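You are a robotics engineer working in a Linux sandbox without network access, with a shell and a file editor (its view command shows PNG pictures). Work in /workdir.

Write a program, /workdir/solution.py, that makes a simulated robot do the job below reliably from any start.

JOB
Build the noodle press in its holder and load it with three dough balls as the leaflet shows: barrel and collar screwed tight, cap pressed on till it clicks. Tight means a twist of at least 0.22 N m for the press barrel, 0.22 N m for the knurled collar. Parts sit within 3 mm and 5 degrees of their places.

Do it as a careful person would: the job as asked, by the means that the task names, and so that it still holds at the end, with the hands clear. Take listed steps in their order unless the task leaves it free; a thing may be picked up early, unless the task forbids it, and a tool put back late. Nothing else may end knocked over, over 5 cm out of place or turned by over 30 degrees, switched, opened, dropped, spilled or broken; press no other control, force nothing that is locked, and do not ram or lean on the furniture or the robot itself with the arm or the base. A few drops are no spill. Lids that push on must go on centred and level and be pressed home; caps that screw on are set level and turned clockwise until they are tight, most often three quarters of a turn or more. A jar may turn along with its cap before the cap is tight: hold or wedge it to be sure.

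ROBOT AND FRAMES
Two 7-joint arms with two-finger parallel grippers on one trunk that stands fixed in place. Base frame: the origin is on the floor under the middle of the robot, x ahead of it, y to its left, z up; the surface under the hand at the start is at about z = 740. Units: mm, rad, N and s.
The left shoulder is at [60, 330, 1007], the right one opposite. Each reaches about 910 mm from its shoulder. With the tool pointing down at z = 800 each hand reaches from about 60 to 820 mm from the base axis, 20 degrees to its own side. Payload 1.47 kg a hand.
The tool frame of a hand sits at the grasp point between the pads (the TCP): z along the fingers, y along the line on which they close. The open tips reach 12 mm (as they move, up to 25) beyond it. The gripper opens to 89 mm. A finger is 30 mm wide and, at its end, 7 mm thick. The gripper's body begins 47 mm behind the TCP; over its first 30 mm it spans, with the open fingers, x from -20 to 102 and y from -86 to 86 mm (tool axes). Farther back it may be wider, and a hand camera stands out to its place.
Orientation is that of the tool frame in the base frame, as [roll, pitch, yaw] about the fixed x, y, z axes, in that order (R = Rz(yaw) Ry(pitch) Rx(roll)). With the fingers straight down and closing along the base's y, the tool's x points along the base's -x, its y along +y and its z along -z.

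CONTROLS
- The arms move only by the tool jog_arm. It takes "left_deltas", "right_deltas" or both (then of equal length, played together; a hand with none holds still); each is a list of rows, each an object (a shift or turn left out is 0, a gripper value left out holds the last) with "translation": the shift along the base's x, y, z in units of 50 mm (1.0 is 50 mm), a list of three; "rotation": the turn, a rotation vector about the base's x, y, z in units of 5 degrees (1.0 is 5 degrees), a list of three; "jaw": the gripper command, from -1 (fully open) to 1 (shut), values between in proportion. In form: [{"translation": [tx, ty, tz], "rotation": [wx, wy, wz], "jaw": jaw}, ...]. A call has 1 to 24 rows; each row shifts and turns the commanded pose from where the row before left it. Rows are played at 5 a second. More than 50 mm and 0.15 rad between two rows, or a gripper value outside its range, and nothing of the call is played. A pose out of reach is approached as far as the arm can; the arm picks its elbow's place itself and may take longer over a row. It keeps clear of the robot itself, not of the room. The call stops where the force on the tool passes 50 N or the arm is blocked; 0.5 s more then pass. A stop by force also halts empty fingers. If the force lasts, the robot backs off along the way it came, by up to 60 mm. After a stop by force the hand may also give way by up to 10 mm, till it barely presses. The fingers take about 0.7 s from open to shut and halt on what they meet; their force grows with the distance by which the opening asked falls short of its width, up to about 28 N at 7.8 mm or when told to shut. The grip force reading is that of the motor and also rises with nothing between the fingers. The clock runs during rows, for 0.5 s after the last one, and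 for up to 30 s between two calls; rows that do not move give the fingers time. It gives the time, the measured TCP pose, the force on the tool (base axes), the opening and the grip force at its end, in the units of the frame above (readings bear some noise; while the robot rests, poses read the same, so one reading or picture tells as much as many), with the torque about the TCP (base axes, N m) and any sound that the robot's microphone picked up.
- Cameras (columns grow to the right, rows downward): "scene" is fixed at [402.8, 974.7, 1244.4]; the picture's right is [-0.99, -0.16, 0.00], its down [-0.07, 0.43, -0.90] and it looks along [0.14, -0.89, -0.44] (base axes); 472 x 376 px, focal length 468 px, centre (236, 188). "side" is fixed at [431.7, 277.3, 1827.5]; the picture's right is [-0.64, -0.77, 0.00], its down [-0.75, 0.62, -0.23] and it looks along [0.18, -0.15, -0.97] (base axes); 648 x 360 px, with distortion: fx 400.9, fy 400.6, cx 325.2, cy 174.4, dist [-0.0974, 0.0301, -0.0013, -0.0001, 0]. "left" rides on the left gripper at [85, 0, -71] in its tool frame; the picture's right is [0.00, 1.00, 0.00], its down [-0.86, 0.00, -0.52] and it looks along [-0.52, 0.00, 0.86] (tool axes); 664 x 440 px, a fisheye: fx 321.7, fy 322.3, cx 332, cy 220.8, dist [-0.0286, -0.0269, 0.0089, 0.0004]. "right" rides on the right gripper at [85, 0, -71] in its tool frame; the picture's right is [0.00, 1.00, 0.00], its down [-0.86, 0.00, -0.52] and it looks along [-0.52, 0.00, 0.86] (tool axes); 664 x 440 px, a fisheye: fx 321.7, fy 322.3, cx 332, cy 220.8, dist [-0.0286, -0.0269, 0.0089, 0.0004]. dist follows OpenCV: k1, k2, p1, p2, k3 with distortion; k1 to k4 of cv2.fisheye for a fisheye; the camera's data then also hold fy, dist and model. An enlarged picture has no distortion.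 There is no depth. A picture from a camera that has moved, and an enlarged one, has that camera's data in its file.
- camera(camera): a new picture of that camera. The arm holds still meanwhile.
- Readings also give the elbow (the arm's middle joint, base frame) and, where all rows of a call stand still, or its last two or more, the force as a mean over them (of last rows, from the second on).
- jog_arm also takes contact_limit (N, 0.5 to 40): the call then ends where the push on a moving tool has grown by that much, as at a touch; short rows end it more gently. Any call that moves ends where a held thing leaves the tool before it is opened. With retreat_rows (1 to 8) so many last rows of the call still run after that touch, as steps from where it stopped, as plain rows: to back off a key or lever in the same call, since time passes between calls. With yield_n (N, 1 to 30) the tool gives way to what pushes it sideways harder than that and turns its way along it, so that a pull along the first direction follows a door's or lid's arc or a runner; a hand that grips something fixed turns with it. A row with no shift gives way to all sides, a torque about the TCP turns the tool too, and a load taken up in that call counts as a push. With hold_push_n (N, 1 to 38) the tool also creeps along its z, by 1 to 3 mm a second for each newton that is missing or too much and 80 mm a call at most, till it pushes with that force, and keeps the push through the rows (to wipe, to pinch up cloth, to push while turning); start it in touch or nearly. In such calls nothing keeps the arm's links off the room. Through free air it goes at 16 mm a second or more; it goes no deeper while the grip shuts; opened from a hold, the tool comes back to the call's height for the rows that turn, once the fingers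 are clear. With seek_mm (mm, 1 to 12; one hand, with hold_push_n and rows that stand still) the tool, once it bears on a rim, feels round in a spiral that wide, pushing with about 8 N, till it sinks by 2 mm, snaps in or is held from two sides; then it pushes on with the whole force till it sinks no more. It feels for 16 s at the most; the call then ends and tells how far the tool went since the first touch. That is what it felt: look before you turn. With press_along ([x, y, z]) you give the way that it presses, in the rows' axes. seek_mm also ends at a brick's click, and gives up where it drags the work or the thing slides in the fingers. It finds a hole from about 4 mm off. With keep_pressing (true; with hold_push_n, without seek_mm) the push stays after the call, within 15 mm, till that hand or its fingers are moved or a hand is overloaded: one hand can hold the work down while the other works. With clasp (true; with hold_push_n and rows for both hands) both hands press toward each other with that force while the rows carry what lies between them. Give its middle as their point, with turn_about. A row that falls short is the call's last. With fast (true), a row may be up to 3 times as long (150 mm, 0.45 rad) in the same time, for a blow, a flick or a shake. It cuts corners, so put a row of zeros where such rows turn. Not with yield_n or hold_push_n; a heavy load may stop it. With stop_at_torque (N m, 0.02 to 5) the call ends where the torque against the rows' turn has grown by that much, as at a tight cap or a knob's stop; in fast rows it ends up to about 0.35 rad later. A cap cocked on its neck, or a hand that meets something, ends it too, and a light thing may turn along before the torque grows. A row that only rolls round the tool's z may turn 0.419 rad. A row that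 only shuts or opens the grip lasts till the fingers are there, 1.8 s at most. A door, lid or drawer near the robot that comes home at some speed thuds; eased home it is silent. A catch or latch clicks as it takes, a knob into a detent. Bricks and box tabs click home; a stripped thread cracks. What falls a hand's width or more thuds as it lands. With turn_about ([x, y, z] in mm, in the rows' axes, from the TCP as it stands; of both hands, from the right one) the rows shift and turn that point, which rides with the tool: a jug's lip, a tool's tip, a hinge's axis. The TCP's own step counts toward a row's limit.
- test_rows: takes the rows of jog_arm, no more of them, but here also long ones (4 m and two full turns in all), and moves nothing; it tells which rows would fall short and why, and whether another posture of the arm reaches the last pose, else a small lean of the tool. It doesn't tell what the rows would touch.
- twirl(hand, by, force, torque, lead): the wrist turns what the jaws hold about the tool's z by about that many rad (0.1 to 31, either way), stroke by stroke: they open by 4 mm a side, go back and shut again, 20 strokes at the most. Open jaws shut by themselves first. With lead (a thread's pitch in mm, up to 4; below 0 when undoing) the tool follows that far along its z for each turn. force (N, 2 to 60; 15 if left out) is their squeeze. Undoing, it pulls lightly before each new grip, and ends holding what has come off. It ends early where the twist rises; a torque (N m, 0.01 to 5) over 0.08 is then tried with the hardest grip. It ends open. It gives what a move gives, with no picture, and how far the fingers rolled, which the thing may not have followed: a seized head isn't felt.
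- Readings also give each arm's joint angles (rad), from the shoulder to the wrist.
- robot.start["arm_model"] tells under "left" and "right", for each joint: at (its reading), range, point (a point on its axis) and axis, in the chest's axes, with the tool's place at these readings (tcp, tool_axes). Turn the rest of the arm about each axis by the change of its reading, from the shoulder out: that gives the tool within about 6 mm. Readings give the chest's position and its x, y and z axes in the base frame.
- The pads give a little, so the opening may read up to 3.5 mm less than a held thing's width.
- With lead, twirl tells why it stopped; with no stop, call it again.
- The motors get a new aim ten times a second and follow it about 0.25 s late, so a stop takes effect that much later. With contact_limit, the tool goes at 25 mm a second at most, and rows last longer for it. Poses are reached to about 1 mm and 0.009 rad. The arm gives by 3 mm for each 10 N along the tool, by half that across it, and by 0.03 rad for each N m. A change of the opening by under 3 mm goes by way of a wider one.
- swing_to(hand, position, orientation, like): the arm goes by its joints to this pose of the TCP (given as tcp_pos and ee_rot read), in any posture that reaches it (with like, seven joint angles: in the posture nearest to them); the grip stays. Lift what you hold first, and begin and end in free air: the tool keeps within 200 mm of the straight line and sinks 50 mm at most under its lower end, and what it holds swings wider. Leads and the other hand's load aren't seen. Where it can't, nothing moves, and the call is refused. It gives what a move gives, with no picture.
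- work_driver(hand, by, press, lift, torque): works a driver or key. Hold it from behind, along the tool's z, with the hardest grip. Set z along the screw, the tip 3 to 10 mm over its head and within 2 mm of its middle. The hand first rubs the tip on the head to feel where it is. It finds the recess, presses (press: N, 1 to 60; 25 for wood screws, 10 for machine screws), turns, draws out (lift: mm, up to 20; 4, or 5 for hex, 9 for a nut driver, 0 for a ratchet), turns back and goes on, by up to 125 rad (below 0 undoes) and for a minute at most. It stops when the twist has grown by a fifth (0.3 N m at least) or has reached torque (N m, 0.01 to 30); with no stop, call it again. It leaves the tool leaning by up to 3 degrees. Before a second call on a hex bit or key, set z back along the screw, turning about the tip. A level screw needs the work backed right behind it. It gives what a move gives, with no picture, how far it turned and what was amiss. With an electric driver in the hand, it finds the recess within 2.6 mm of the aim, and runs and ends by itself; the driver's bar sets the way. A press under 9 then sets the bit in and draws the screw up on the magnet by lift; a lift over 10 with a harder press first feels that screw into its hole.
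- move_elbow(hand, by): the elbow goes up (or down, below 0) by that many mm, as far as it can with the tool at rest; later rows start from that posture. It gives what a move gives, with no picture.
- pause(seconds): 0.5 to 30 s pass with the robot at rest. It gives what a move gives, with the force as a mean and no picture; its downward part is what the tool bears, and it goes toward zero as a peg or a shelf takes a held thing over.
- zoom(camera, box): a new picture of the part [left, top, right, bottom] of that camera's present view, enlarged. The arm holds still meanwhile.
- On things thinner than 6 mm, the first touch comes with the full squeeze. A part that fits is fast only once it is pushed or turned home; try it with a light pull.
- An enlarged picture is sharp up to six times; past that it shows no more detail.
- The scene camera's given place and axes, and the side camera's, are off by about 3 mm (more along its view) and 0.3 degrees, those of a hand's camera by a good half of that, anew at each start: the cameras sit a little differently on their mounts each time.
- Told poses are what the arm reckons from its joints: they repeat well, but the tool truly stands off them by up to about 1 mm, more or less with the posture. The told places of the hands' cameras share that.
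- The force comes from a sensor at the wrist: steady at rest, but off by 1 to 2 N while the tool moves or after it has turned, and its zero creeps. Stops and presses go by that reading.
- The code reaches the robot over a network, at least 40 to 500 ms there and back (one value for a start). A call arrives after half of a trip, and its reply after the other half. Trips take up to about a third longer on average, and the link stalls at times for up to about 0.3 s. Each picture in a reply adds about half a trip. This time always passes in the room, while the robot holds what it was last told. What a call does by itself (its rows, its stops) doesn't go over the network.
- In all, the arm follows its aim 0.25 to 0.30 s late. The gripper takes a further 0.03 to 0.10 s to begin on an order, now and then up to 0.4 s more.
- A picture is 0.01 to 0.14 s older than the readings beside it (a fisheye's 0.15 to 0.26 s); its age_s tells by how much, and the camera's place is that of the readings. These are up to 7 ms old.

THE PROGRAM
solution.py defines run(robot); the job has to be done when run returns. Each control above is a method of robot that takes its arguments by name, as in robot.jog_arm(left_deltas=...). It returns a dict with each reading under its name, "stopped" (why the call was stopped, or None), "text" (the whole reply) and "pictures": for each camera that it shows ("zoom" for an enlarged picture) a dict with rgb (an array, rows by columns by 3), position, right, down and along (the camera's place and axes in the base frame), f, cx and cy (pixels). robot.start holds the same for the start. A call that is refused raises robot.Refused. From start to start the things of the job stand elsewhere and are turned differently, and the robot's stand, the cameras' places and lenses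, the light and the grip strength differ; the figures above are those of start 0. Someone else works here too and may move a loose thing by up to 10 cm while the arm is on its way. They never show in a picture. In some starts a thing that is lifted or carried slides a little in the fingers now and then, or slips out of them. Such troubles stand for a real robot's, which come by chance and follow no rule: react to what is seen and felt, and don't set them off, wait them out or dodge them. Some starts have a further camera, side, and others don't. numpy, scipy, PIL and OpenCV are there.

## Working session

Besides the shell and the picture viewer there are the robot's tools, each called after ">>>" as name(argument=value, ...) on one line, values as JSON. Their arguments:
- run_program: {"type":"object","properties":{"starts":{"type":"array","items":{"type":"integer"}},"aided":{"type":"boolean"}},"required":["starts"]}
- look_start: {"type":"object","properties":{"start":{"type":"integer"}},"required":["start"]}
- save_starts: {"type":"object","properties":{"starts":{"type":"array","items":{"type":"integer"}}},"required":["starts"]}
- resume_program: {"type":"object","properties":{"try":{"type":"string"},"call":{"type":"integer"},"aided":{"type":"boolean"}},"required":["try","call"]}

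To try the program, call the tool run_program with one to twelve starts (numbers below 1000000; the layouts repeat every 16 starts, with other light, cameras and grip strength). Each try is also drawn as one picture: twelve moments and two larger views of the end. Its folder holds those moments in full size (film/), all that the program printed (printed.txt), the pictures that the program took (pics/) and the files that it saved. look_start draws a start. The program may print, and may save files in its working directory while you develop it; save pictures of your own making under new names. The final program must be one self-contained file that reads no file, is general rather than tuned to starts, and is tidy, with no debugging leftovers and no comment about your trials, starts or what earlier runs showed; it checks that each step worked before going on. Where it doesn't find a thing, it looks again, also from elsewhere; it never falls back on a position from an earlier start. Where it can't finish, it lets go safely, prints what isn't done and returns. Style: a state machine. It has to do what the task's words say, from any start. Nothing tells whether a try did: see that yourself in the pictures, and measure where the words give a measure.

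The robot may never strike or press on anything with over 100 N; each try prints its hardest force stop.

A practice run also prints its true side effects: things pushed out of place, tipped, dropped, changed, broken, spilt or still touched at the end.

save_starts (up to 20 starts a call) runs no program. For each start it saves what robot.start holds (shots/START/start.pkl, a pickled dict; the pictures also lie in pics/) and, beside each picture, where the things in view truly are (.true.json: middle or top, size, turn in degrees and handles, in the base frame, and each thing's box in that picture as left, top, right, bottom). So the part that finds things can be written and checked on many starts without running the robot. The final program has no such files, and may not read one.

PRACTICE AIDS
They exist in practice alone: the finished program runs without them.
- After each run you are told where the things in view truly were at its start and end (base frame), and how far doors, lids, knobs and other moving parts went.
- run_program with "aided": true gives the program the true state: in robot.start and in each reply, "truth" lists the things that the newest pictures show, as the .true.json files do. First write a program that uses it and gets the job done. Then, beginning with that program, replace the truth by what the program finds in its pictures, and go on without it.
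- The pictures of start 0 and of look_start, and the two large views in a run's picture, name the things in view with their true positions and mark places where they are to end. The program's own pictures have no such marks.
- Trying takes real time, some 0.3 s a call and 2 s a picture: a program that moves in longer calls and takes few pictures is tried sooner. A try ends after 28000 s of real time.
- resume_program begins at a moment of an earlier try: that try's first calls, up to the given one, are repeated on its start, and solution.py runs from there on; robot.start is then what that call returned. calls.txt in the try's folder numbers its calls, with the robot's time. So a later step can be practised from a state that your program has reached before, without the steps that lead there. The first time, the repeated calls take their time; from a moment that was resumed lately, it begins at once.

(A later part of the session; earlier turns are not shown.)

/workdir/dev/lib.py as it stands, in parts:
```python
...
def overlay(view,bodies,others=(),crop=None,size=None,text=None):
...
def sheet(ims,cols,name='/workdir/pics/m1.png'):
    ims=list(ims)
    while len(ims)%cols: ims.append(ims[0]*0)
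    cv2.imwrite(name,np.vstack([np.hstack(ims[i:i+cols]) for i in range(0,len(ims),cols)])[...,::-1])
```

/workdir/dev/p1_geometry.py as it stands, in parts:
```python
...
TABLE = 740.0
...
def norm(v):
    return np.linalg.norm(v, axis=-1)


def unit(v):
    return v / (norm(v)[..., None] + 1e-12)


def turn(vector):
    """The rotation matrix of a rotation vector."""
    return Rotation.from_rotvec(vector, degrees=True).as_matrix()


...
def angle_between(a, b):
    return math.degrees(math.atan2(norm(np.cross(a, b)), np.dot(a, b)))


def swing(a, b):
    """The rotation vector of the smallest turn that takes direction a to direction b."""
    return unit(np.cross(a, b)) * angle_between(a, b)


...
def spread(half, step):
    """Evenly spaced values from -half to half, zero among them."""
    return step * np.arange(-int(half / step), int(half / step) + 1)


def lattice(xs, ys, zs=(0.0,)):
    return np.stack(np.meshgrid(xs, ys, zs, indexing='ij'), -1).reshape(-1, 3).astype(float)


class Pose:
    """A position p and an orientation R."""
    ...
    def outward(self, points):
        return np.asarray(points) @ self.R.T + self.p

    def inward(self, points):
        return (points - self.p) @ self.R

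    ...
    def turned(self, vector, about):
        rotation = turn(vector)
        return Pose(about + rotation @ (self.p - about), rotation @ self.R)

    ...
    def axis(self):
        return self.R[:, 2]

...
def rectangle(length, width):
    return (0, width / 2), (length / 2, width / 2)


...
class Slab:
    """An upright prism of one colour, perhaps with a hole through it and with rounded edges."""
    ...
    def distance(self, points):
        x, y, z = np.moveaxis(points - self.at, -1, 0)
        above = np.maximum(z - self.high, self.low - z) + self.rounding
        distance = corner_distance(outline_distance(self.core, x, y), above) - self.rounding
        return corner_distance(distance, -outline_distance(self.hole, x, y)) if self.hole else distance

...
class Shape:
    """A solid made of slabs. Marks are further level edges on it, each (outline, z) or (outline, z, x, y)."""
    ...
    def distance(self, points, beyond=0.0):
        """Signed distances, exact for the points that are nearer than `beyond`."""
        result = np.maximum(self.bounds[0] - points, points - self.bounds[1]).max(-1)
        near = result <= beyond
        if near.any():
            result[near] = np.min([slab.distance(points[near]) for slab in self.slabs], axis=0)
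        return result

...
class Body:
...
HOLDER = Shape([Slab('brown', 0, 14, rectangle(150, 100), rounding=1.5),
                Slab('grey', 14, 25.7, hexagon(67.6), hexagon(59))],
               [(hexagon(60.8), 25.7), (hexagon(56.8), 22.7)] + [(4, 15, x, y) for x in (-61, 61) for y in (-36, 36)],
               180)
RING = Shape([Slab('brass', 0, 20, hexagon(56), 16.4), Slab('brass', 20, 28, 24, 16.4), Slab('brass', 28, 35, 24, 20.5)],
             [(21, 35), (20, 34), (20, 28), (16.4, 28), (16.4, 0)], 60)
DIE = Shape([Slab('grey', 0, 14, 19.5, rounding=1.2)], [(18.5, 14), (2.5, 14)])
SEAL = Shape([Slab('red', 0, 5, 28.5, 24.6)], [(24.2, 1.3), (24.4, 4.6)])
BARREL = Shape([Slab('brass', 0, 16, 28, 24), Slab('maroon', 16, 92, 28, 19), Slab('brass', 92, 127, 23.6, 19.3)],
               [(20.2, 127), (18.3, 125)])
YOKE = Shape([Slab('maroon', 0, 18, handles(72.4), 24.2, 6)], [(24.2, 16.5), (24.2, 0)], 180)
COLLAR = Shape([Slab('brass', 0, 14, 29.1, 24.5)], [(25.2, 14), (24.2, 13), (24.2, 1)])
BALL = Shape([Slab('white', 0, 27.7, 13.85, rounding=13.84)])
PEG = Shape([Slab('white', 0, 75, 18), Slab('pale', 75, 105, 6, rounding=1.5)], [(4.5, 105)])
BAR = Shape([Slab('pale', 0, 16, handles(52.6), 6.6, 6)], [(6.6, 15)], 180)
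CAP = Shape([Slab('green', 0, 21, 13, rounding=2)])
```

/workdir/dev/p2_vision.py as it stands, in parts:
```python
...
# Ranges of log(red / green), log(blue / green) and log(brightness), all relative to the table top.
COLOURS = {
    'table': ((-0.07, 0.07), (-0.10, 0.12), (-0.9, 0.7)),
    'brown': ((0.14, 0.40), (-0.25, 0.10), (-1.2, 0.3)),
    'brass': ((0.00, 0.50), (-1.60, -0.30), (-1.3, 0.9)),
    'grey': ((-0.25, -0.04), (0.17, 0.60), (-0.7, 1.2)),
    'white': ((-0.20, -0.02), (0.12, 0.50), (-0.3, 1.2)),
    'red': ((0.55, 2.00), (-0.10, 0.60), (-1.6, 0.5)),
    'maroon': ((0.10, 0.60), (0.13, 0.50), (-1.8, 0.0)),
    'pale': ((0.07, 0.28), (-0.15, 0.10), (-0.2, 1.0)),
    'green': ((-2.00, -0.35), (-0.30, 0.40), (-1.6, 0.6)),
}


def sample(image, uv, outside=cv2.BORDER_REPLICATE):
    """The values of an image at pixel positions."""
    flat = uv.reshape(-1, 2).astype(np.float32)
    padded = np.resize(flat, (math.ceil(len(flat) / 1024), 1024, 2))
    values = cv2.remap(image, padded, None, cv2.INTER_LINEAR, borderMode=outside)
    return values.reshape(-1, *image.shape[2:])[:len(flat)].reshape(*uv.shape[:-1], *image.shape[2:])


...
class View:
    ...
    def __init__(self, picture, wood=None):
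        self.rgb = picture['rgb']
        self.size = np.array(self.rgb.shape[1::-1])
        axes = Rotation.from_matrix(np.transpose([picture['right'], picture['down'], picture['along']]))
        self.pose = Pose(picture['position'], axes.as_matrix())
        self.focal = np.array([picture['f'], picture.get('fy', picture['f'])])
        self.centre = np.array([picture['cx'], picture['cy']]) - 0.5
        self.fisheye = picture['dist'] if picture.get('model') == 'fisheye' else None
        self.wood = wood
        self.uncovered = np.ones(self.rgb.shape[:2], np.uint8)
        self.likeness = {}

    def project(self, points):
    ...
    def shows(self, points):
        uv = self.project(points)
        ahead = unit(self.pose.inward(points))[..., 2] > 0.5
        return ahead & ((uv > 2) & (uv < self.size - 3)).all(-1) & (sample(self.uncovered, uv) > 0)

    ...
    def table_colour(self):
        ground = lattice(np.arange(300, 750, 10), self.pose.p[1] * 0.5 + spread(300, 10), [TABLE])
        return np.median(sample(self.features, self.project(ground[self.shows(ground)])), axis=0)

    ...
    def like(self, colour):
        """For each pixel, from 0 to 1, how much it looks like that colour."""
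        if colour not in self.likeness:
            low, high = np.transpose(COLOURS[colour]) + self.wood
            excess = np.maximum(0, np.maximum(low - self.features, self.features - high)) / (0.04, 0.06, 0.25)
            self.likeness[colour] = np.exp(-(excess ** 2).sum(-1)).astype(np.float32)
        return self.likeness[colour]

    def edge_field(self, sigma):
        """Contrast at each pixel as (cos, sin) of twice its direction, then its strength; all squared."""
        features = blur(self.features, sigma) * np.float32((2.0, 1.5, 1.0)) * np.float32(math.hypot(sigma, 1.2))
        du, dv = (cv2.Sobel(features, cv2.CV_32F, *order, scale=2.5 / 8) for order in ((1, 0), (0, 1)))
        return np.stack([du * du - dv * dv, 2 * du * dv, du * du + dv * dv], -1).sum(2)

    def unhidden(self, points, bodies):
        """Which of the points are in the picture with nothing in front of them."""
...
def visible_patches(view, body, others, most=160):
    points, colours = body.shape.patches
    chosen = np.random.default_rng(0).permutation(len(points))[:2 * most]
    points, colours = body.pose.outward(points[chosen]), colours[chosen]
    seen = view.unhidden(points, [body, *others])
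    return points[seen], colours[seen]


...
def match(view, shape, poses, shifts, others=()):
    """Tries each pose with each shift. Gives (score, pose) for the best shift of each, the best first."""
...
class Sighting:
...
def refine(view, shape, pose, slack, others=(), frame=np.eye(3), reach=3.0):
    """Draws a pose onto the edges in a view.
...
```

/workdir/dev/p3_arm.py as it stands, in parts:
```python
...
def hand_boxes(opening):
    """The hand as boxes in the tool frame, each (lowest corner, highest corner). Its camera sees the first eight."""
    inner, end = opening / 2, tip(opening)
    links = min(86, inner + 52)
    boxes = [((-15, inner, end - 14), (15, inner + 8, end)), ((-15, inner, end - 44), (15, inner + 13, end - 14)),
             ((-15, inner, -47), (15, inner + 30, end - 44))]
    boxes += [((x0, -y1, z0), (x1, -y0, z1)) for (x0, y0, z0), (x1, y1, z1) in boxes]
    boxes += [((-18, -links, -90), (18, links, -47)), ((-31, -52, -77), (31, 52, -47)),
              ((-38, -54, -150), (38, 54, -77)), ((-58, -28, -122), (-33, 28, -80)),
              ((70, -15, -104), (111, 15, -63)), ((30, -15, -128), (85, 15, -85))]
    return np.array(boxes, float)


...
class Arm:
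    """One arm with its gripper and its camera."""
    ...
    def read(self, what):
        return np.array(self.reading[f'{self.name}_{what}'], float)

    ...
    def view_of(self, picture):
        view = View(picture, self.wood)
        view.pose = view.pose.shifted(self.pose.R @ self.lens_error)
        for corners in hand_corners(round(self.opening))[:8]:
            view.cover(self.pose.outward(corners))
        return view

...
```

```bash
cd /workdir/dev && cat >> lib.py <<'E'
SH={'six-sided die ring':RING,'seven-hole die':DIE,'rubber seal':SEAL,'dark handle yoke':YOKE,'stiff dough ball':BALL,'plunger peg':PEG,'pale plunger bar':BAR,'press barrel':BARREL,'knurled collar':COLLAR,'plunger cap':CAP}
def tbody(t): return Body(SH[t['name']],Pose((*t['centre'][:2],t['foot_top_z'][0] if not t['tilt'] else t['centre'][2]-SH[t['name']].height/2),turn(t['yaw']*Z)))
def fake(name,reading,wood=None):
    a=Arm.__new__(Arm); a.name=name; a.reading=reading; a.wood=wood; a.lens_error=np.zeros(3); a.side=1 if name=='left' else -1; a.shoulder=np.array([60,330*a.side,1007.]); return a
def load14(d):
    log,T=pickle.load(open(d+'/log.pkl','rb')); wood={}; W=[];Zs=[]
    for k,h,i,r,p,t in log:
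        if k=='wide' and i==1: wood[h]=fake(h,r).view_of(p).table_colour()
    for k,h,i,r,p,t in log: (W if k=='wide' else Zs).append((fake(h,r,wood[h]).view_of(p),t))
    return W,Zs,[t for t in T if t['name'] in SH]
D14=sorted(glob.glob('/workdir/runs/014_*'),key=lambda s:int(s.split('start')[1]))
E
cat > t7.py <<'E'
from lib import *
import collections
C=collections.defaultdict(list); other={}; ims=[]
for d in D14:
    W,Zs,T=load14(d)
    for v,ts in W:
        for t in ts:
            if t['name'] not in SH: other[t['name'],d[-2:] if 'press' in t['name'] else '']=(t['centre'],t['size'],t['yaw'])
        g=lattice(np.arange(300,800,15),spread(400,15),[740]); g=g[v.shows(g)]
        C['table'].append(sample(v.features,v.project(g))-v.wood)
    print(d[-2:],[ (v.table_colour()-v.wood)[2].round(2).item() for v,_ in W],W[0][0].wood,end=' ')
    out=[]
    for v,t in Zs:
        if t['name'] not in SH: continue
        b=tbody(t); o=[tbody(u) for u in T if u['centre']!=t['centre']]
        m=match(v,b.shape,[b.pose],lattice(spread(6,1),spread(6,1)),o)
        if not m: out.append('--'); continue
        s=refine(v,b.shape,m[0][1],(9,9,3,.1,.1,9 if b.shape.period else .01),o)
        out.append('%s%d'%(t['name'][-4:].strip(),100*s.edges))
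        p,c=visible_patches(v,Body(b.shape,s.pose),o)
        for k in set(c): C[k+' '+t['name'][-6:]].append(sample(v.features,v.project(p[c==k]))-v.wood)
    print(*out)
for k in sorted(C): print(k,np.percentile(np.concatenate(C[k]),[10,25,50,75,90],axis=0).T.ravel())
for k,v in other.items(): print(k,v)
sheet([np.where(v.uncovered[...,None],v.rgb,v.rgb//2+np.uint8([0,90,0])) for v,_ in W],3)
E
python3 t7.py | sed 's/\(\.[0-9][0-9]\)[0-9]*/\1/g'
```

```text
t0 [0.00, 0.0, 0.02, 0.05, 0.0, -0.00] [ 0.14 -0.27  5.04] ring81 die91 seal92 yoke78 ball93 peg85 rrel92 ball94 ball94 bar67 llar92 cap94
t2 [0.15, 0.0, 0.02, 0.05, 0.0, 0.05] [ 0.1  -0.26  4.91] ring90 die94 seal93 yoke76 ball90 ball91 peg81 rrel74 llar95 ball88 bar72 --
t3 [-0.12, 0.0, -0.07, 0.01, 0.0, -0.07] [ 0.11 -0.3   4.79] ring87 die93 seal93 yoke81 rrel89 ball95 ball94 ball93 -- bar71 llar95 cap95
t4 [-0.05, 0.0, -0.23, 0.11, 0.0, 0.10] [ 0.1  -0.26  5.24] ring92 die93 seal46 yoke74 ball95 peg81 rrel85 cap93 ball93 ball90 bar78 llar93
t5 [-0.01, 0.0, 0.05, 0.07, 0.0, -0.02] [ 0.12 -0.28  4.91] ring89 die93 seal48 yoke81 rrel91 ball93 ball92 ball95 peg79 bar73 llar94 cap93
t6 [0.00, 0.0, 0.00, 0.09, 0.0, -0.01] [ 0.13 -0.26  4.96] ring87 die93 seal93 yoke80 ball91 rrel88 ball90 ball94 peg82 bar66 llar96 cap95
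t7 [-0.01, 0.0, -0.02, 0.10, 0.0, 0.05] [ 0.12 -0.26  4.95] -- die87 seal44 yoke79 ball94 rrel83 cap94 ball92 -- peg86 bar69 llar93
t8 [0.00, 0.0, -0.09, 0.09, 0.0, -0.07] [ 0.14 -0.26  4.97] ring90 die91 seal93 yoke81 -- ball90 peg87 rrel88 llar92 ball94 bar72 cap91
t9 [-0.07, 0.0, 0.00, 0.07, 0.0, -0.15] [ 0.08 -0.25  5.08] ring88 die87 seal42 yoke73 ball89 rrel81 llar93 ball93 ball95 peg84 bar71 cap96
10 [-0.09, 0.0, -0.05, 0.18, 0.0, 0.02] [ 0.15 -0.31  4.97] ring88 die97 seal93 yoke81 rrel91 -- ball93 ball92 peg92 bar77 llar93 cap96
11 [-0.0, 0.0, 0.01, 0.10, 0.0, -0.00] [ 0.12 -0.23  4.8 ] ring98 die91 seal91 yoke77 peg83 rrel95 -- ball90 ball94 bar67 llar90 cap90
12 [-0.01, 0.0, -0.03, 0.03, 0.0, -0.00] [ 0.15 -0.3   4.88] ring87 seal84 yoke77 ball94 rrel88 die91 ball97 ball89 peg85 bar75 -- cap91
brass barrel [ 0.04  0.1   0.14  0.19  0.22 -0.61 -0.52 -0.34 -0.15 -0.04 -1.19 -0.93 -0.71 -0.49 -0.26]
brass collar [-0.03  0.06  0.1   0.14  0.18 -0.56 -0.51 -0.36 -0.2  -0.1  -0.69 -0.56 -0.3  -0.01  0.27]
brass e ring [-0.    0.08  0.12  0.17  0.22 -0.67 -0.54 -0.45 -0.25 -0.13 -1.01 -0.73 -0.39 -0.18  0.18]
green er cap [-0.68 -0.63 -0.47 -0.31 -0.15 -0.11 -0.1  -0.08 -0.05 -0.02 -1.06 -0.82 -0.63 -0.42 -0.24]
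grey le die [-0.11 -0.1  -0.07 -0.02 -0.    0.03  0.06  0.15  0.2   0.22 -0.6  -0.45 -0.2   0.04  0.41]
maroon barrel [ 0.04  0.06  0.11  0.16  0.2  -0.03  0.01  0.04  0.07  0.11 -1.19 -0.96 -0.73 -0.54 -0.37]
maroon e yoke [ 0.07  0.1   0.15  0.19  0.21  0.04  0.08  0.14  0.16  0.18 -1.05 -0.81 -0.62 -0.48 -0.36]
pale er bar [ 0.03  0.04  0.05  0.07  0.08 -0.07 -0.06 -0.04 -0.03 -0.01 -0.39 -0.12  0.08  0.23  0.3 ]
pale er peg [ 0.02  0.05  0.06  0.08  0.1  -0.1  -0.07 -0.05 -0.02  0.01 -0.53 -0.32 -0.16  0.02  0.17]
red r seal [ 0.15  0.41  0.8   0.86  0.91 -0.01  0.01  0.04  0.07  0.08 -1.29 -0.99 -0.81 -0.59 -0.44]
table [-0.02 -0.01  0.    0.02  0.12 -0.05 -0.01  0.    0.02  0.06 -0.51 -0.22 -0.    0.14  0.23]
white er peg [-0.07 -0.05 -0.03 -0.01  0.01  0.01  0.05  0.09  0.13  0.15 -0.57 -0.27 -0.05  0.17  0.37]
white h ball [-0.12 -0.1  -0.09 -0.06 -0.03  0.04  0.08  0.12  0.15  0.18 -0.27  0.03  0.3   0.48  0.58]
('press leaflet', 't0') ([958.0, 100.0, 873.0], [420.0, 193.0, 265.0], -91.0)
('purple lined steaming tray', '') ([580.0, -545.0, 765.0], [196.0, 196.0, 50.0], -96.0)
('white noodle nest', '') ([745.0, -466.0, 749.0], [56.0, 56.0, 18.0], -150.0)
('press leaflet', 't2') ([966.0, 93.0, 873.0], [420.0, 193.0, 265.0], -87.0)
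('press leaflet', 't3') ([900.0, -86.0, 873.0], [420.0, 193.0, 265.0], -92.0)
('press leaflet', 't5') ([898.0, -58.0, 873.0], [420.0, 193.0, 265.0], -90.0)
('press leaflet', 't6') ([965.0, 153.0, 873.0], [420.0, 193.0, 265.0], -92.0)
('press leaflet', 't7') ([911.0, 167.0, 873.0], [420.0, 193.0, 265.0], -90.0)
('press leaflet', 't8') ([958.0, 199.0, 873.0], [420.0, 193.0, 265.0], -95.0)
('press leaflet', '10') ([916.0, 135.0, 873.0], [420.0, 193.0, 265.0], -91.0)
('press leaflet', '11') ([908.0, -6.0, 873.0], [420.0, 193.0, 265.0], -93.0)
('press leaflet', '12') ([894.0, 82.0, 873.0], [420.0, 193.0, 265.0], -92.0)
```

View /workdir/pics/m1.png

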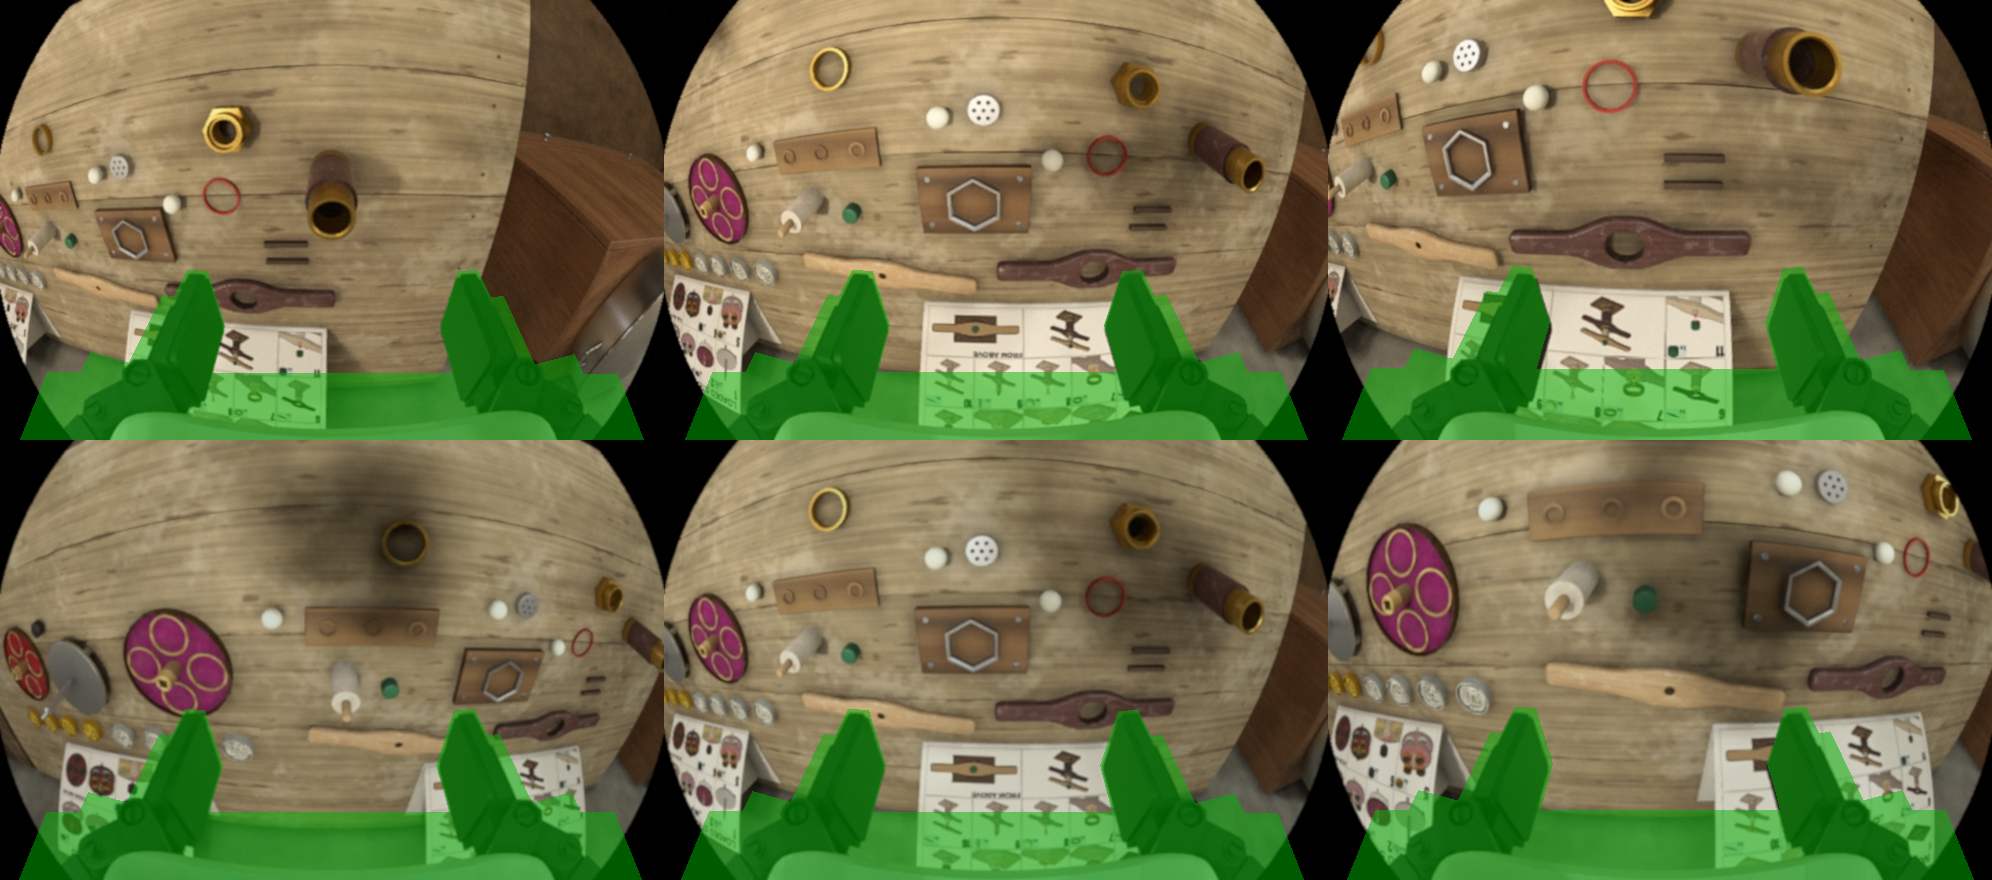

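```bash
cd /workdir/dev && python3 - <<'E'
s=open('p2_vision.py').read()
i=s.index("COLOURS = {"); j=s.index("def sample(")
s=s[:i]+'''COLOURS = {
    'table': ((-0.02, 0.02), (-0.04, 0.05), (-1.0, 0.6)),
    'brown': ((0.08, 0.26), (-0.16, 0.04), (-1.3, 0.2)),
    'brass': ((-0.08, 0.28), (-1.00, -0.20), (-1.5, 0.8)),
    'grey': ((-0.18, -0.05), (0.13, 0.34), (-0.9, 1.0)),
    'white': ((-0.16, -0.035), (0.09, 0.30), (-0.7, 1.0)),
    'red': ((0.35, 1.40), (-0.08, 0.16), (-1.6, 0.2)),
    'maroon': ((0.08, 0.28), (0.03, 0.22), (-1.5, -0.1)),
    'pale': ((0.05, 0.11), (-0.11, -0.02), (-0.6, 0.6)),
    'green': ((-1.00, -0.30), (-0.20, 0.10), (-1.5, 0.2)),
}

CELL = 2.5
GROUND = lattice(np.arange(200, 1000, CELL), spread(700, CELL), [TABLE]).reshape(int(800 / CELL), -1, 3)


'''+s[j:]
s=s.replace("/ (0.04, 0.06, 0.25)","/ (0.02, 0.03, 0.25)")
s=s.replace("        self.likeness = {}\n","        self.likeness, self.levels = {}, {}\n")
s=s.replace('''    def edge_field(self''','''    def from_above(self, colour, height):
        """A map over GROUND of how much a level plane at that height looks like that colour."""
        height = round(height / 4) * 4
        if height not in self.levels:
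            plane = GROUND + (height - TABLE) * Z
            self.levels[height] = np.where(self.shows(plane)[..., None], self.project(plane), -9).astype(np.float32)
        return sample(self.like(colour), self.levels[height], cv2.BORDER_CONSTANT)

    def edge_field(self''')
s=s.replace('''    seen = view.unhidden(points, [body, *others])
    return points[seen], colours[seen]''','''    seen = body.distance(points + 2 * unit(points - view.pose.p)) < -0.5
    seen[seen] = view.unhidden(points[seen], [body, *others])
    return points[seen], colours[seen]''')
open('p2_vision.py','w').write(s)
s=open('p3_arm.py').read()
s=s.replace("((-31, -52, -77), (31, 52, -47))","((-26, -52, -77), (26, 52, -47))").replace("((-38, -54, -150), (38, 54, -77))","((-38, -54, -150), (38, 54, -58))")
open('p3_arm.py','w').write(s)
s=open('p1_geometry.py').read()
s=s.rstrip()+"\nLEAFLET = Shape([Slab('white', -6, 0, rectangle(420, 282), at=(0, 141))], period=360)\n\n\n"
open('p1_geometry.py','w').write(s)
E
cat > p4_scene.py <<'E'
# ---------------------------------------------------------------------------------- finding things

def resting(shape, orientation, at=(0.0, 0.0)):
    """The pose of a shape that lies on the table with its middle over a point."""
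    middle = orientation @ shape.middle
    return Pose((at[0] - middle[0], at[1] - middle[1], TABLE - (shape.hull @ orientation[2]).min()), orientation)


def upright_ways(shape):
    return [turn(yaw * Z) for yaw in range(0, shape.period or 1, 10 if shape.radius < 60 else 5)]


def colour_map(view, shape, pose):
    """For each place on the table, how well the colours there suit the shape."""
    side = spread(shape.radius + 15, CELL)
    score, area = 0, 0
    for slab in shape.slabs:
        height = pose.outward((slab.low + slab.high) / 2 * Z)[2]
        window = pose.inward(lattice(side, side, [height]).reshape(len(side), -1, 3))
        inside, around = slab.distance(window) < 0, np.abs(shape.distance(window, 15) - 10) < 5
        kernel = inside - 0.7 * around * inside.sum() / around.sum()
        score += cv2.filter2D(view.from_above(slab.colour, height), -1, kernel, borderType=cv2.BORDER_CONSTANT)
        area += inside.sum()
    return score / area


def yawed(shape, pose, by):
    """A pose and its neighbours, turned about the vertical by up to that angle."""
    if not shape.period and abs(pose.axis[2]) > 0.9:
        return [pose]
    return [pose.turned(yaw * Z, pose.outward(shape.middle)) for yaw in spread(by, 150 / shape.radius)]


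def candidates(view, shape, ways, others, count=7):
    """Where a wide view may show a shape on the table, as (score, pose), the likeliest first."""
    maps = np.array([colour_map(view, shape, resting(shape, way)) for way in ways])
    best = maps.max(0)
    found = []
    while count and best.max() > 0.15:
        cell = np.unravel_index(best.argmax(), best.shape)
        best[norm(GROUND - GROUND[cell]) < min(shape.radius, 25)] = 0
        pose = resting(shape, ways[maps[:, cell[0], cell[1]].argmax()], GROUND[cell])
        hull = pose.outward(shape.hull)
        if view.shows(hull).mean() > 0.7:
            count -= 1
            found += match(view, shape, yawed(shape, pose, 4), lattice(spread(8, 1.6), spread(8, 1.6)), others)[:1]
    return sorted(found, key=lambda result: -result[0])


def fit(view, shape, guess, others, leeway):
    """Fits a shape that lies near a guess. It is taken to lie flat on the table unless the view says otherwise."""
    middle = guess.outward(shape.middle)
    rise = (view.pose.p - middle) / (view.pose.p - middle)[2]
    around = lattice(spread(leeway, 1), spread(leeway, 1))
    shifts = np.concatenate([around + up * rise for up in (0, 10)])
    matches = match(view, shape, yawed(shape, guess, 4), shifts, others)
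    if not matches:
        return Sighting(guess, 0.0, 0.0)
    pose = matches[0][1]
    free = refine(view, shape, pose, (9, 9, 9, 9, 9, 9 if shape.period else 0.01), others, pose.R)
    return free


E
cat > t8.py <<'E'
from lib import *
import collections,sys
R=collections.defaultdict(lambda:([],[],[]))
for d in D14[int(sys.argv[1])::2]:
    W,Zs,T=load14(d); t0=time.time()
    hs=[]
    for v,_ in W:
        c=candidates(v,HOLDER,upright_ways(HOLDER),[],4)
        if c: hs.append((c[0][0],*c[0][1].p[:2],c[0][1].yaw))
    hs=np.array(hs); b=hs[hs[:,0].argmax()]
    print(d[-2:],b,hs[:,0],norm(hs[:,1:3]-b[1:3]).round())
    for n,sh in SH.items():
        tb=[tbody(t) for t in T if t['name']==n]; best=[0]*len(tb)
        for v,_ in W:
            for s,p in candidates(v,sh,upright_ways(sh),[]):
                e=[norm((p.p-b.pose.p)[:2]) for b in tb]
                if min(e)<16: R[n][0].append(s); best[np.argmin(e)]=max(best[np.argmin(e)],s)
                else: R[n][1].append(s)
        R[n][2].extend(best)
print(time.time()-t0)
for n,(a,b,c) in R.items(): print(n,len(a),'true',np.percentile(a,[0,10,50]),'best',np.round(min(c),2),'false',len(b),np.sort(b)[-12::2])
E
export OMP_NUM_THREADS=1; (python3 t8.py 0 > /tmp/a & python3 t8.py 1 > /tmp/b; wait); cat /tmp/a /tmp/b
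```

```text
t0 [  1.19 647.5  120.    90.  ] [1.12 1.09 1.19 0.73 1.06 0.9 ] [3. 2. 0. 1. 2. 4.]
t3 [   1.16  593.4  -130.     90.  ] [1.04 1.14 1.05 1.11 1.16 1.13] [6. 2. 6. 2. 0. 2.]
t5 [  1.  595.  -30.9  90. ] [0.89 0.99 1.   0.94 0.97 0.98] [1. 1. 0. 2. 2. 5.]
t7 [  1.16 595.   117.5   90.  ] [1.11 1.08 1.16 1.01 1.13 1.1 ] [1. 0. 0. 4. 2. 2.]
t9 [  1.06 695.   118.4   90.  ] [0.89 1.04 1.03 0.91 1.04 1.06] [3. 2. 4. 2. 2. 0.]
11 [  1.1 595.   67.5  90. ] [1.   1.09 1.1  0.97 1.05 1.03] [2. 2. 0. 1. 3. 1.]
35.177711963653564
six-sided die ring 35 true [0.56 0.82 1.04] best 1.06 false 217 [0.9  0.91 0.91 0.92 0.94 0.99]
seven-hole die 31 true [0.73 0.77 0.92] best 0.9 false 221 [0.81 0.82 0.83 0.83 0.87 0.88]
rubber seal 33 true [0.19 0.8  1.24] best 1.24 false 30 [0.22 0.25 0.26 0.27 0.29 0.48]
dark handle yoke 51 true [0.67 0.84 1.18] best 1.23 false 201 [0.92 0.94 0.94 0.95 0.96 0.99]
stiff dough ball 105 true [1.   1.17 1.28] best 1.25 false 147 [0.98 0.98 0.98 1.   1.03 1.15]
plunger peg 31 true [0.39 0.52 0.86] best 0.98 false 221 [0.43 0.44 0.45 0.46 0.47 0.5 ]
pale plunger bar 49 true [0.56 0.77 0.85] best 0.65 false 203 [0.77 0.78 0.78 0.8  0.81 0.84]
press barrel 48 true [0.54 0.67 1.04] best 1.06 false 204 [0.61 0.62 0.63 0.64 0.66 0.68]
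knurled collar 33 true [1.07 1.17 1.27] best 1.26 false 219 [1.13 1.14 1.15 1.16 1.19 1.27]
plunger cap 136 true [0.49 0.77 1.01] best 1.29 false 47 [0.45 0.47 0.48 0.49 0.52 0.68]
t2 [  1.09 645.   120.    90.  ] [1.   1.07 1.09 0.89 1.07 1.04] [2. 4. 0. 4. 4. 7.]
t4 [  1.19 645.9   67.5   90.  ] [1.04 1.13 1.19 1.01 1.11 1.14] [1. 0. 0. 1. 2. 1.]
t6 [  1.17 645.9  120.    90.  ] [1.09 1.14 1.17 1.04 1.12 1.14] [2. 1. 0. 1. 3. 4.]
t8 [  1.16 647.5  171.6   90.  ] [1.06 1.11 1.16 1.01 1.11 1.07] [0. 2. 0. 4. 4. 5.]
10 [  1.18 593.4   18.2   90.  ] [1.1  1.15 1.18 1.1  1.14 1.15] [2. 1. 0. 4. 3. 3.]
12 [  1.11 597.5  -29.3   90.  ] [1.04 1.1  1.11 1.05 1.08 1.07] [4. 3. 0. 0. 1. 2.]
35.48378562927246
six-sided die ring 42 true [0.73 0.89 1.01] best 1.11 false 207 [0.92 0.93 0.93 0.95 0.96 0.98]
seven-hole die 30 true [0.79 0.83 1.03] best 1.12 false 222 [0.83 0.84 0.84 0.84 0.87 0.88]
rubber seal 32 true [0.38 0.92 1.3 ] best 1.35 false 25 [0.18 0.2  0.21 0.25 0.27 0.34]
dark handle yoke 63 true [0.42 0.63 0.99] best 1.13 false 189 [0.88 0.89 0.91 0.92 0.98 0.99]
stiff dough ball 97 true [1.02 1.12 1.21] best 1.15 false 155 [1.02 1.05 1.08 1.09 1.1  1.12]
plunger peg 26 true [0.45 0.48 0.79] best 0.89 false 226 [0.45 0.46 0.47 0.51 0.54 0.56]
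pale plunger bar 34 true [0.75 0.79 0.89] best 0.87 false 218 [0.79 0.8  0.82 0.83 0.85 0.88]
press barrel 52 true [0.34 0.66 0.89] best 1.09 false 200 [0.58 0.59 0.63 0.63 0.65 0.68]
knurled collar 28 true [0.88 1.18 1.29] best 1.27 false 224 [1.11 1.12 1.13 1.14 1.15 1.18]
plunger cap 131 true [0.16 0.77 1.04] best 1.32 false 25 [0.35 0.37 0.42 0.46 0.53 0.56]
```

```bash
cd /workdir/dev && python3 - <<'E'
s=open('p4_scene.py').read()
i=s.index("def fit(")
s=s[:i]+'''def levelled(orientation):
    """The nearest orientation in which a part stands or lies on a level surface."""
    axis = orientation[:, 2]
    return turn(swing(axis, axis * (Z if abs(axis[2]) > 0.7 else X + Y))) @ orientation


def fit_freely(view, shape, poses, shifts, others):
    """The best fit near any of the poses, with position and tilt left free."""
    slack = (9, 9, 9, 9, 9, 9 if shape.period else 0.01)
    fits = [refine(view, shape, pose, slack, others, pose.R) for _, pose in match(view, shape, poses, shifts, others)[:3]]
    return max(fits, key=lambda sighting: sighting.score, default=Sighting(poses[0], 0.0, 0.0))


def fit_level(view, shape, pose, leeway, others):
    """The best fit near a pose whose height and tilt are known."""
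    around = lattice(spread(leeway, 1), spread(leeway, 1))
    poses = yawed(shape, pose, 6)
    for _, pose in match(view, shape, poses, around, others)[:1]:
        return refine(view, shape, pose, (9, 9, 0.01, 0.01, 0.01, 9 if len(poses) > 1 else 0.01), others)
    return Sighting(pose, 0.0, 0.0)


def fit_loose(view, shape, guess, leeway, others):
    """Fits a part near a guess. It lies flat on the table unless the view shows it to rest on something."""
    middle = guess.outward(shape.middle)
    rise = (view.pose.p - middle) / (view.pose.p - middle)[2]
    orientation = levelled(guess.R)
    raised = middle[2] - resting(shape, orientation).outward(shape.middle)[2]
    flat = fit_level(view, shape, resting(shape, orientation, middle - raised * rise), leeway, others)
    poses = [flat.pose, guess]
    if flat.edges < 0.7:
        poses += [flat.pose.turned(turn(yaw * Z) @ X * 12, flat.pose.outward(shape.middle)) for yaw in range(0, 360, 45)]
    around = lattice(spread(4, 1), spread(4, 1))
    free = fit_freely(view, shape, poses, np.concatenate([around, around + 9 * rise]), others)
    apart = norm(free.pose.outward(shape.middle) - flat.pose.outward(shape.middle))
    differs = apart > 3.5 or angle_between(free.pose.axis, flat.pose.axis) > 4
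    return free if differs and free.edges > flat.edges + 0.1 else flat


'''
open('p4_scene.py','w').write(s)
E
cat > t9.py <<'E'
from lib import *
import collections,sys
R=collections.defaultdict(list)
for d in D14[int(sys.argv[1])::2]:
    W,Zs,T=load14(d); t0=time.time()
    for v,t in Zs:
        if t['name'] not in SH: continue
        b=tbody(t)
        if v.shows(b.pose.outward(b.shape.hull)).mean()<.7: continue
        s=fit_loose(v,b.shape,resting(b.shape,b.pose.R,b.pose.p+3),8,[]); R[t['name']].append((s.edges,s.colour))
        if abs(s.pose.p[2]-740)>.1 or abs(b.pose.p[2]-740)>1: print(d[-2:],t['name'],t['centre'],t['tilt'],'|',s.pose.outward(b.shape.middle),round(s.pose.tilt),'%.2f'%s.edges)
        for n,sh in SH.items():
            if sh is b.shape or b.shape in(YOKE,BAR,CAP,SEAL) or sh in (CAP,SEAL,YOKE,BAR): continue
            for _,p in candidates(v,sh,upright_ways(sh),[],1):
                if min(norm(p.p[:2]-u['centre'][:2]) for u in T if u['name']==n)<16: continue
                s=fit_loose(v,sh,p,8,[]); R[n+' as '+t['name']].append((s.edges,s.colour))
print(time.time()-t0)
for n in sorted(R):
    a=np.array(R[n])
    if ' as ' not in n: print(n,len(a),a.min(0),np.median(a,0))
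    elif a[:,0].max()>.4: print('    ',n,len(a),a[a[:,0].argmax()])
E
export OMP_NUM_THREADS=1; (python3 t9.py 0 > /tmp/a & python3 t9.py 1 > /tmp/b; wait); cat /tmp/a /tmp/b
```

```text
t3 rubber seal [625.0, 135.0, 752.0] 0 | [626.94 135.71 751.39] 0 0.94
t5 rubber seal [632.0, 270.0, 749.0] 14 | [630.68 269.94 750.49] 14 0.95
t5 stiff dough ball [521.0, -266.0, 762.0] 0 | [ 522.68 -265.18  753.85] 0 0.92
t5 stiff dough ball [592.0, -173.0, 754.0] 0 | [ 594.   -170.95  747.71] 0 0.95
t5 stiff dough ball [672.0, -318.0, 754.0] 0 | [ 674.52 -316.31  749.68] 0 0.97
t5 plunger peg [525.0, -28.0, 792.0] 0 | [526.06 -24.39 787.35] 0 0.81
t5 knurled collar [426.0, -27.0, 747.0] 0 | [427.08 -24.6  743.48] 0 0.94
t5 plunger cap [589.0, -353.0, 750.0] 0 | [ 590.2  -350.9   745.91] 2 0.98
t7 rubber seal [588.0, 402.0, 749.0] 12 | [588.02 400.02 745.72] 13 0.95
t7 plunger cap [464.0, 195.0, 750.0] 0 | [463.76 193.6  744.66] 0 0.97
t7 pale plunger bar [688.0, -104.0, 748.0] 0 | [ 687.5  -105.63  751.99] 2 0.73
t9 six-sided die ring [558.0, 246.0, 757.0] 0 | [559.93 246.26 753.98] 0 0.89
t9 seven-hole die [617.0, 506.0, 747.0] 0 | [619.2  506.67 743.3 ] 0 0.89
t9 rubber seal [699.0, 430.0, 748.0] 11 | [701.19 430.44 744.81] 11 0.94
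t9 stiff dough ball [583.0, 74.0, 754.0] 0 | [586.    72.9  747.63] 0 0.91
t9 press barrel [688.0, 306.0, 803.0] 0 | [691.1  307.18 799.67] 0 0.82
t9 knurled collar [489.0, 35.0, 747.0] 0 | [491.82  34.84 742.38] 0 0.93
11 plunger peg [494.0, 69.0, 792.0] 0 | [494.61  65.98 789.39] 0 0.84
10.203954458236694
dark handle yoke 5 [0.65 0.87] [0.74 0.93]
knurled collar 5 [0.72 0.7 ] [0.93 1.  ]
     knurled collar as six-sided die ring 4 [0.58 0.69]
pale plunger bar 6 [0.61 0.56] [0.71 0.8 ]
plunger cap 6 [0.85 0.96] [0.95 1.  ]
plunger peg 5 [0.81 0.42] [0.83 0.85]
     plunger peg as seven-hole die 6 [0.43 0.42]
press barrel 5 [0.62 0.49] [0.83 0.86]
     press barrel as knurled collar 3 [0.49 0.09]
     press barrel as six-sided die ring 4 [0.49 0.5 ]
rubber seal 6 [0.88 1.  ] [0.94 1.  ]
seven-hole die 6 [0.81 0.73] [0.9  0.79]
     seven-hole die as plunger peg 5 [0.43 0.6 ]
six-sided die ring 4 [0.79 0.74] [0.86 0.93]
     six-sided die ring as knurled collar 5 [0.43 0.58]
stiff dough ball 16 [0.85 0.78] [0.92 0.99]
     stiff dough ball as plunger peg 4 [0.44 0.74]
     stiff dough ball as press barrel 1 [0.41 0.61]
     stiff dough ball as seven-hole die 6 [0.49 0.97]
     stiff dough ball as six-sided die ring 2 [0.52 1.  ]
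t2 stiff dough ball [465.0, 112.0, 754.0] 0 | [466.31 111.49 748.3 ] 0 0.91
t2 stiff dough ball [474.0, 18.0, 754.0] 0 | [474.35  17.32 749.16] 0 0.93
t2 plunger peg [534.0, 49.0, 792.0] 0 | [535.32  48.17 787.89] 0 0.84
t2 press barrel [498.0, 455.0, 803.0] 0 | [499.83 457.9  799.22] 0 0.75
t2 stiff dough ball [631.0, -96.0, 754.0] 0 | [634.23 -97.75 747.65] 0 0.91
t4 rubber seal [641.0, 358.0, 748.0] 11 | [641.18 356.1  749.18] 11 0.96
t6 rubber seal [625.0, 366.0, 742.0] 0 | [624.68 366.89 745.74] 0 0.94
t6 dark handle yoke [787.0, 358.0, 749.0] 0 | [786.97 359.32 752.26] 1 0.83
10 rubber seal [624.0, 283.0, 752.0] 0 | [622.66 280.95 753.42] 0 0.94
10 stiff dough ball [531.0, -156.0, 762.0] 0 | [ 533.7  -157.17  753.85] 0 0.84
11.786407232284546
dark handle yoke 6 [0.54 0.67] [0.71 0.88]
knurled collar 3 [0.83 0.54] [0.9 1. ]
     knurled collar as six-sided die ring 4 [0.54 1.  ]
pale plunger bar 6 [0.65 0.75] [0.72 0.82]
plunger cap 5 [0.86 0.97] [0.93 0.98]
plunger peg 6 [0.74 0.78] [0.81 0.89]
     plunger peg as seven-hole die 6 [0.43 0.4 ]
press barrel 6 [0.75 0.81] [0.8  0.85]
rubber seal 6 [0.84 0.84] [0.93 0.99]
seven-hole die 6 [0.89 0.74] [0.92 0.85]
     seven-hole die as plunger peg 6 [0.42 0.26]
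     seven-hole die as six-sided die ring 1 [0.65 0.01]
six-sided die ring 4 [0.84 0.74] [0.86 0.99]
     six-sided die ring as knurled collar 3 [0.5  0.55]
stiff dough ball 16 [0.7  0.82] [0.9  0.97]
     stiff dough ball as press barrel 2 [0.41 0.47]
     stiff dough ball as seven-hole die 6 [0.48 0.99]
```

```bash
cd /workdir/dev && python3 - <<'E'
s=open('p4_scene.py').read()
s=s.replace('''def levelled(''','''def convincing(shape, sighting):
    return sighting.edges > (0.5 if shape.radius > 45 else 0.62) and sighting.colour > 0.35


def levelled(''')
s+='''def fit_leaflet(view, holder):
    """The leaflet's front, which leans back somewhere behind the holder, as (score, pose)."""
    poses = [Pose(holder.p + 230 * X, turn((yaw - 90) * Z) @ turn(70 * X)) for yaw in spread(8, 2)]
    return match(view, LEAFLET, poses, lattice(spread(90, 3), spread(200, 5)))[:1]


'''
open('p4_scene.py','w').write(s)
E
cat > t10.py <<'E'
from lib import *
ims=[]
for d in D14:
    W,Zs,T=load14(d); t0=time.time()
    tr=[t for _,ts in W for t in ts if t['name']=='press leaflet']
    h=candidates(W[1][0],HOLDER,upright_ways(HOLDER),[],2)[0][1]
    print(d[-2:],(tr[0]['centre'][0]-96.5,tr[0]['centre'][1],tr[0]['yaw']) if tr else None,end='')
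    for v,_ in W[:3]:
        for s,p in fit_leaflet(v,h): print(' | %.2f'%s,p.p[:2].round(),round(p.yaw),end='')
    v=W[1][0]; ims.append(overlay(v,[Body(LEAFLET,fit_leaflet(v,h)[0][1])])[220:])
    print(' %.1f'%(time.time()-t0))
sheet(ims,3)
E
python3 t10.py
```

```text
t0 (861.5, 100.0, -91.0) | 1.10 [867. 100.] -90 | 1.10 [870. 100.] -92 | 1.17 [873. 105.] -90 3.6
t2 (869.5, 93.0, -87.0) | 1.08 [876.  88.] -86 | 1.08 [872.  88.] -88 | 1.11 [872.  88.] -88 3.5
t3 (803.5, -86.0, -92.0) | 1.06 [804. -80.] -90 | 1.32 [807. -85.] -92 | 1.01 [810. -80.] -92 4.2
t4 None | 0.78 [885.  -8.] -86 | 1.13 [873. -12.] -92 | 0.82 [873.  -8.] -92 3.7
t5 (801.5, -58.0, -90.0) | 0.93 [807. -60.] -90 | 1.19 [807. -60.] -90 | 0.95 [804. -60.] -90 4.0
t6 (868.5, 153.0, -92.0) | 1.17 [878. 161.] -92 | 1.04 [875. 156.] -92 | 1.19 [878. 161.] -92 3.3
t7 (814.5, 167.0, -90.0) | 1.29 [822. 162.] -88 | 1.03 [816. 162.] -88 | 1.09 [819. 152.] -88 3.8
t8 (861.5, 199.0, -95.0) | 1.23 [870. 210.] -96 | 0.98 [870. 205.] -96 | 1.18 [867. 180.] -96 3.6
t9 None | 1.29 [920. 122.] -90 | 1.09 [920. 118.] -90 | 1.19 [920. 122.] -90 3.3
10 (819.5, 135.0, -91.0) | 0.87 [832. 132.] -88 | 0.84 [823. -12.] -90 | 0.87 [823. 132.] -90 4.3
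11 (811.5, -6.0, -93.0) | 0.96 [816.  -4.] -92 | 1.09 [816.   6.] -92 | 0.90 [816.  -4.] -92 4.4
12 (797.5, 82.0, -92.0) | 0.92 [802.  83.] -92 | 1.06 [799. -17.] -92 | 0.86 [802.  83.] -90 4.5
```

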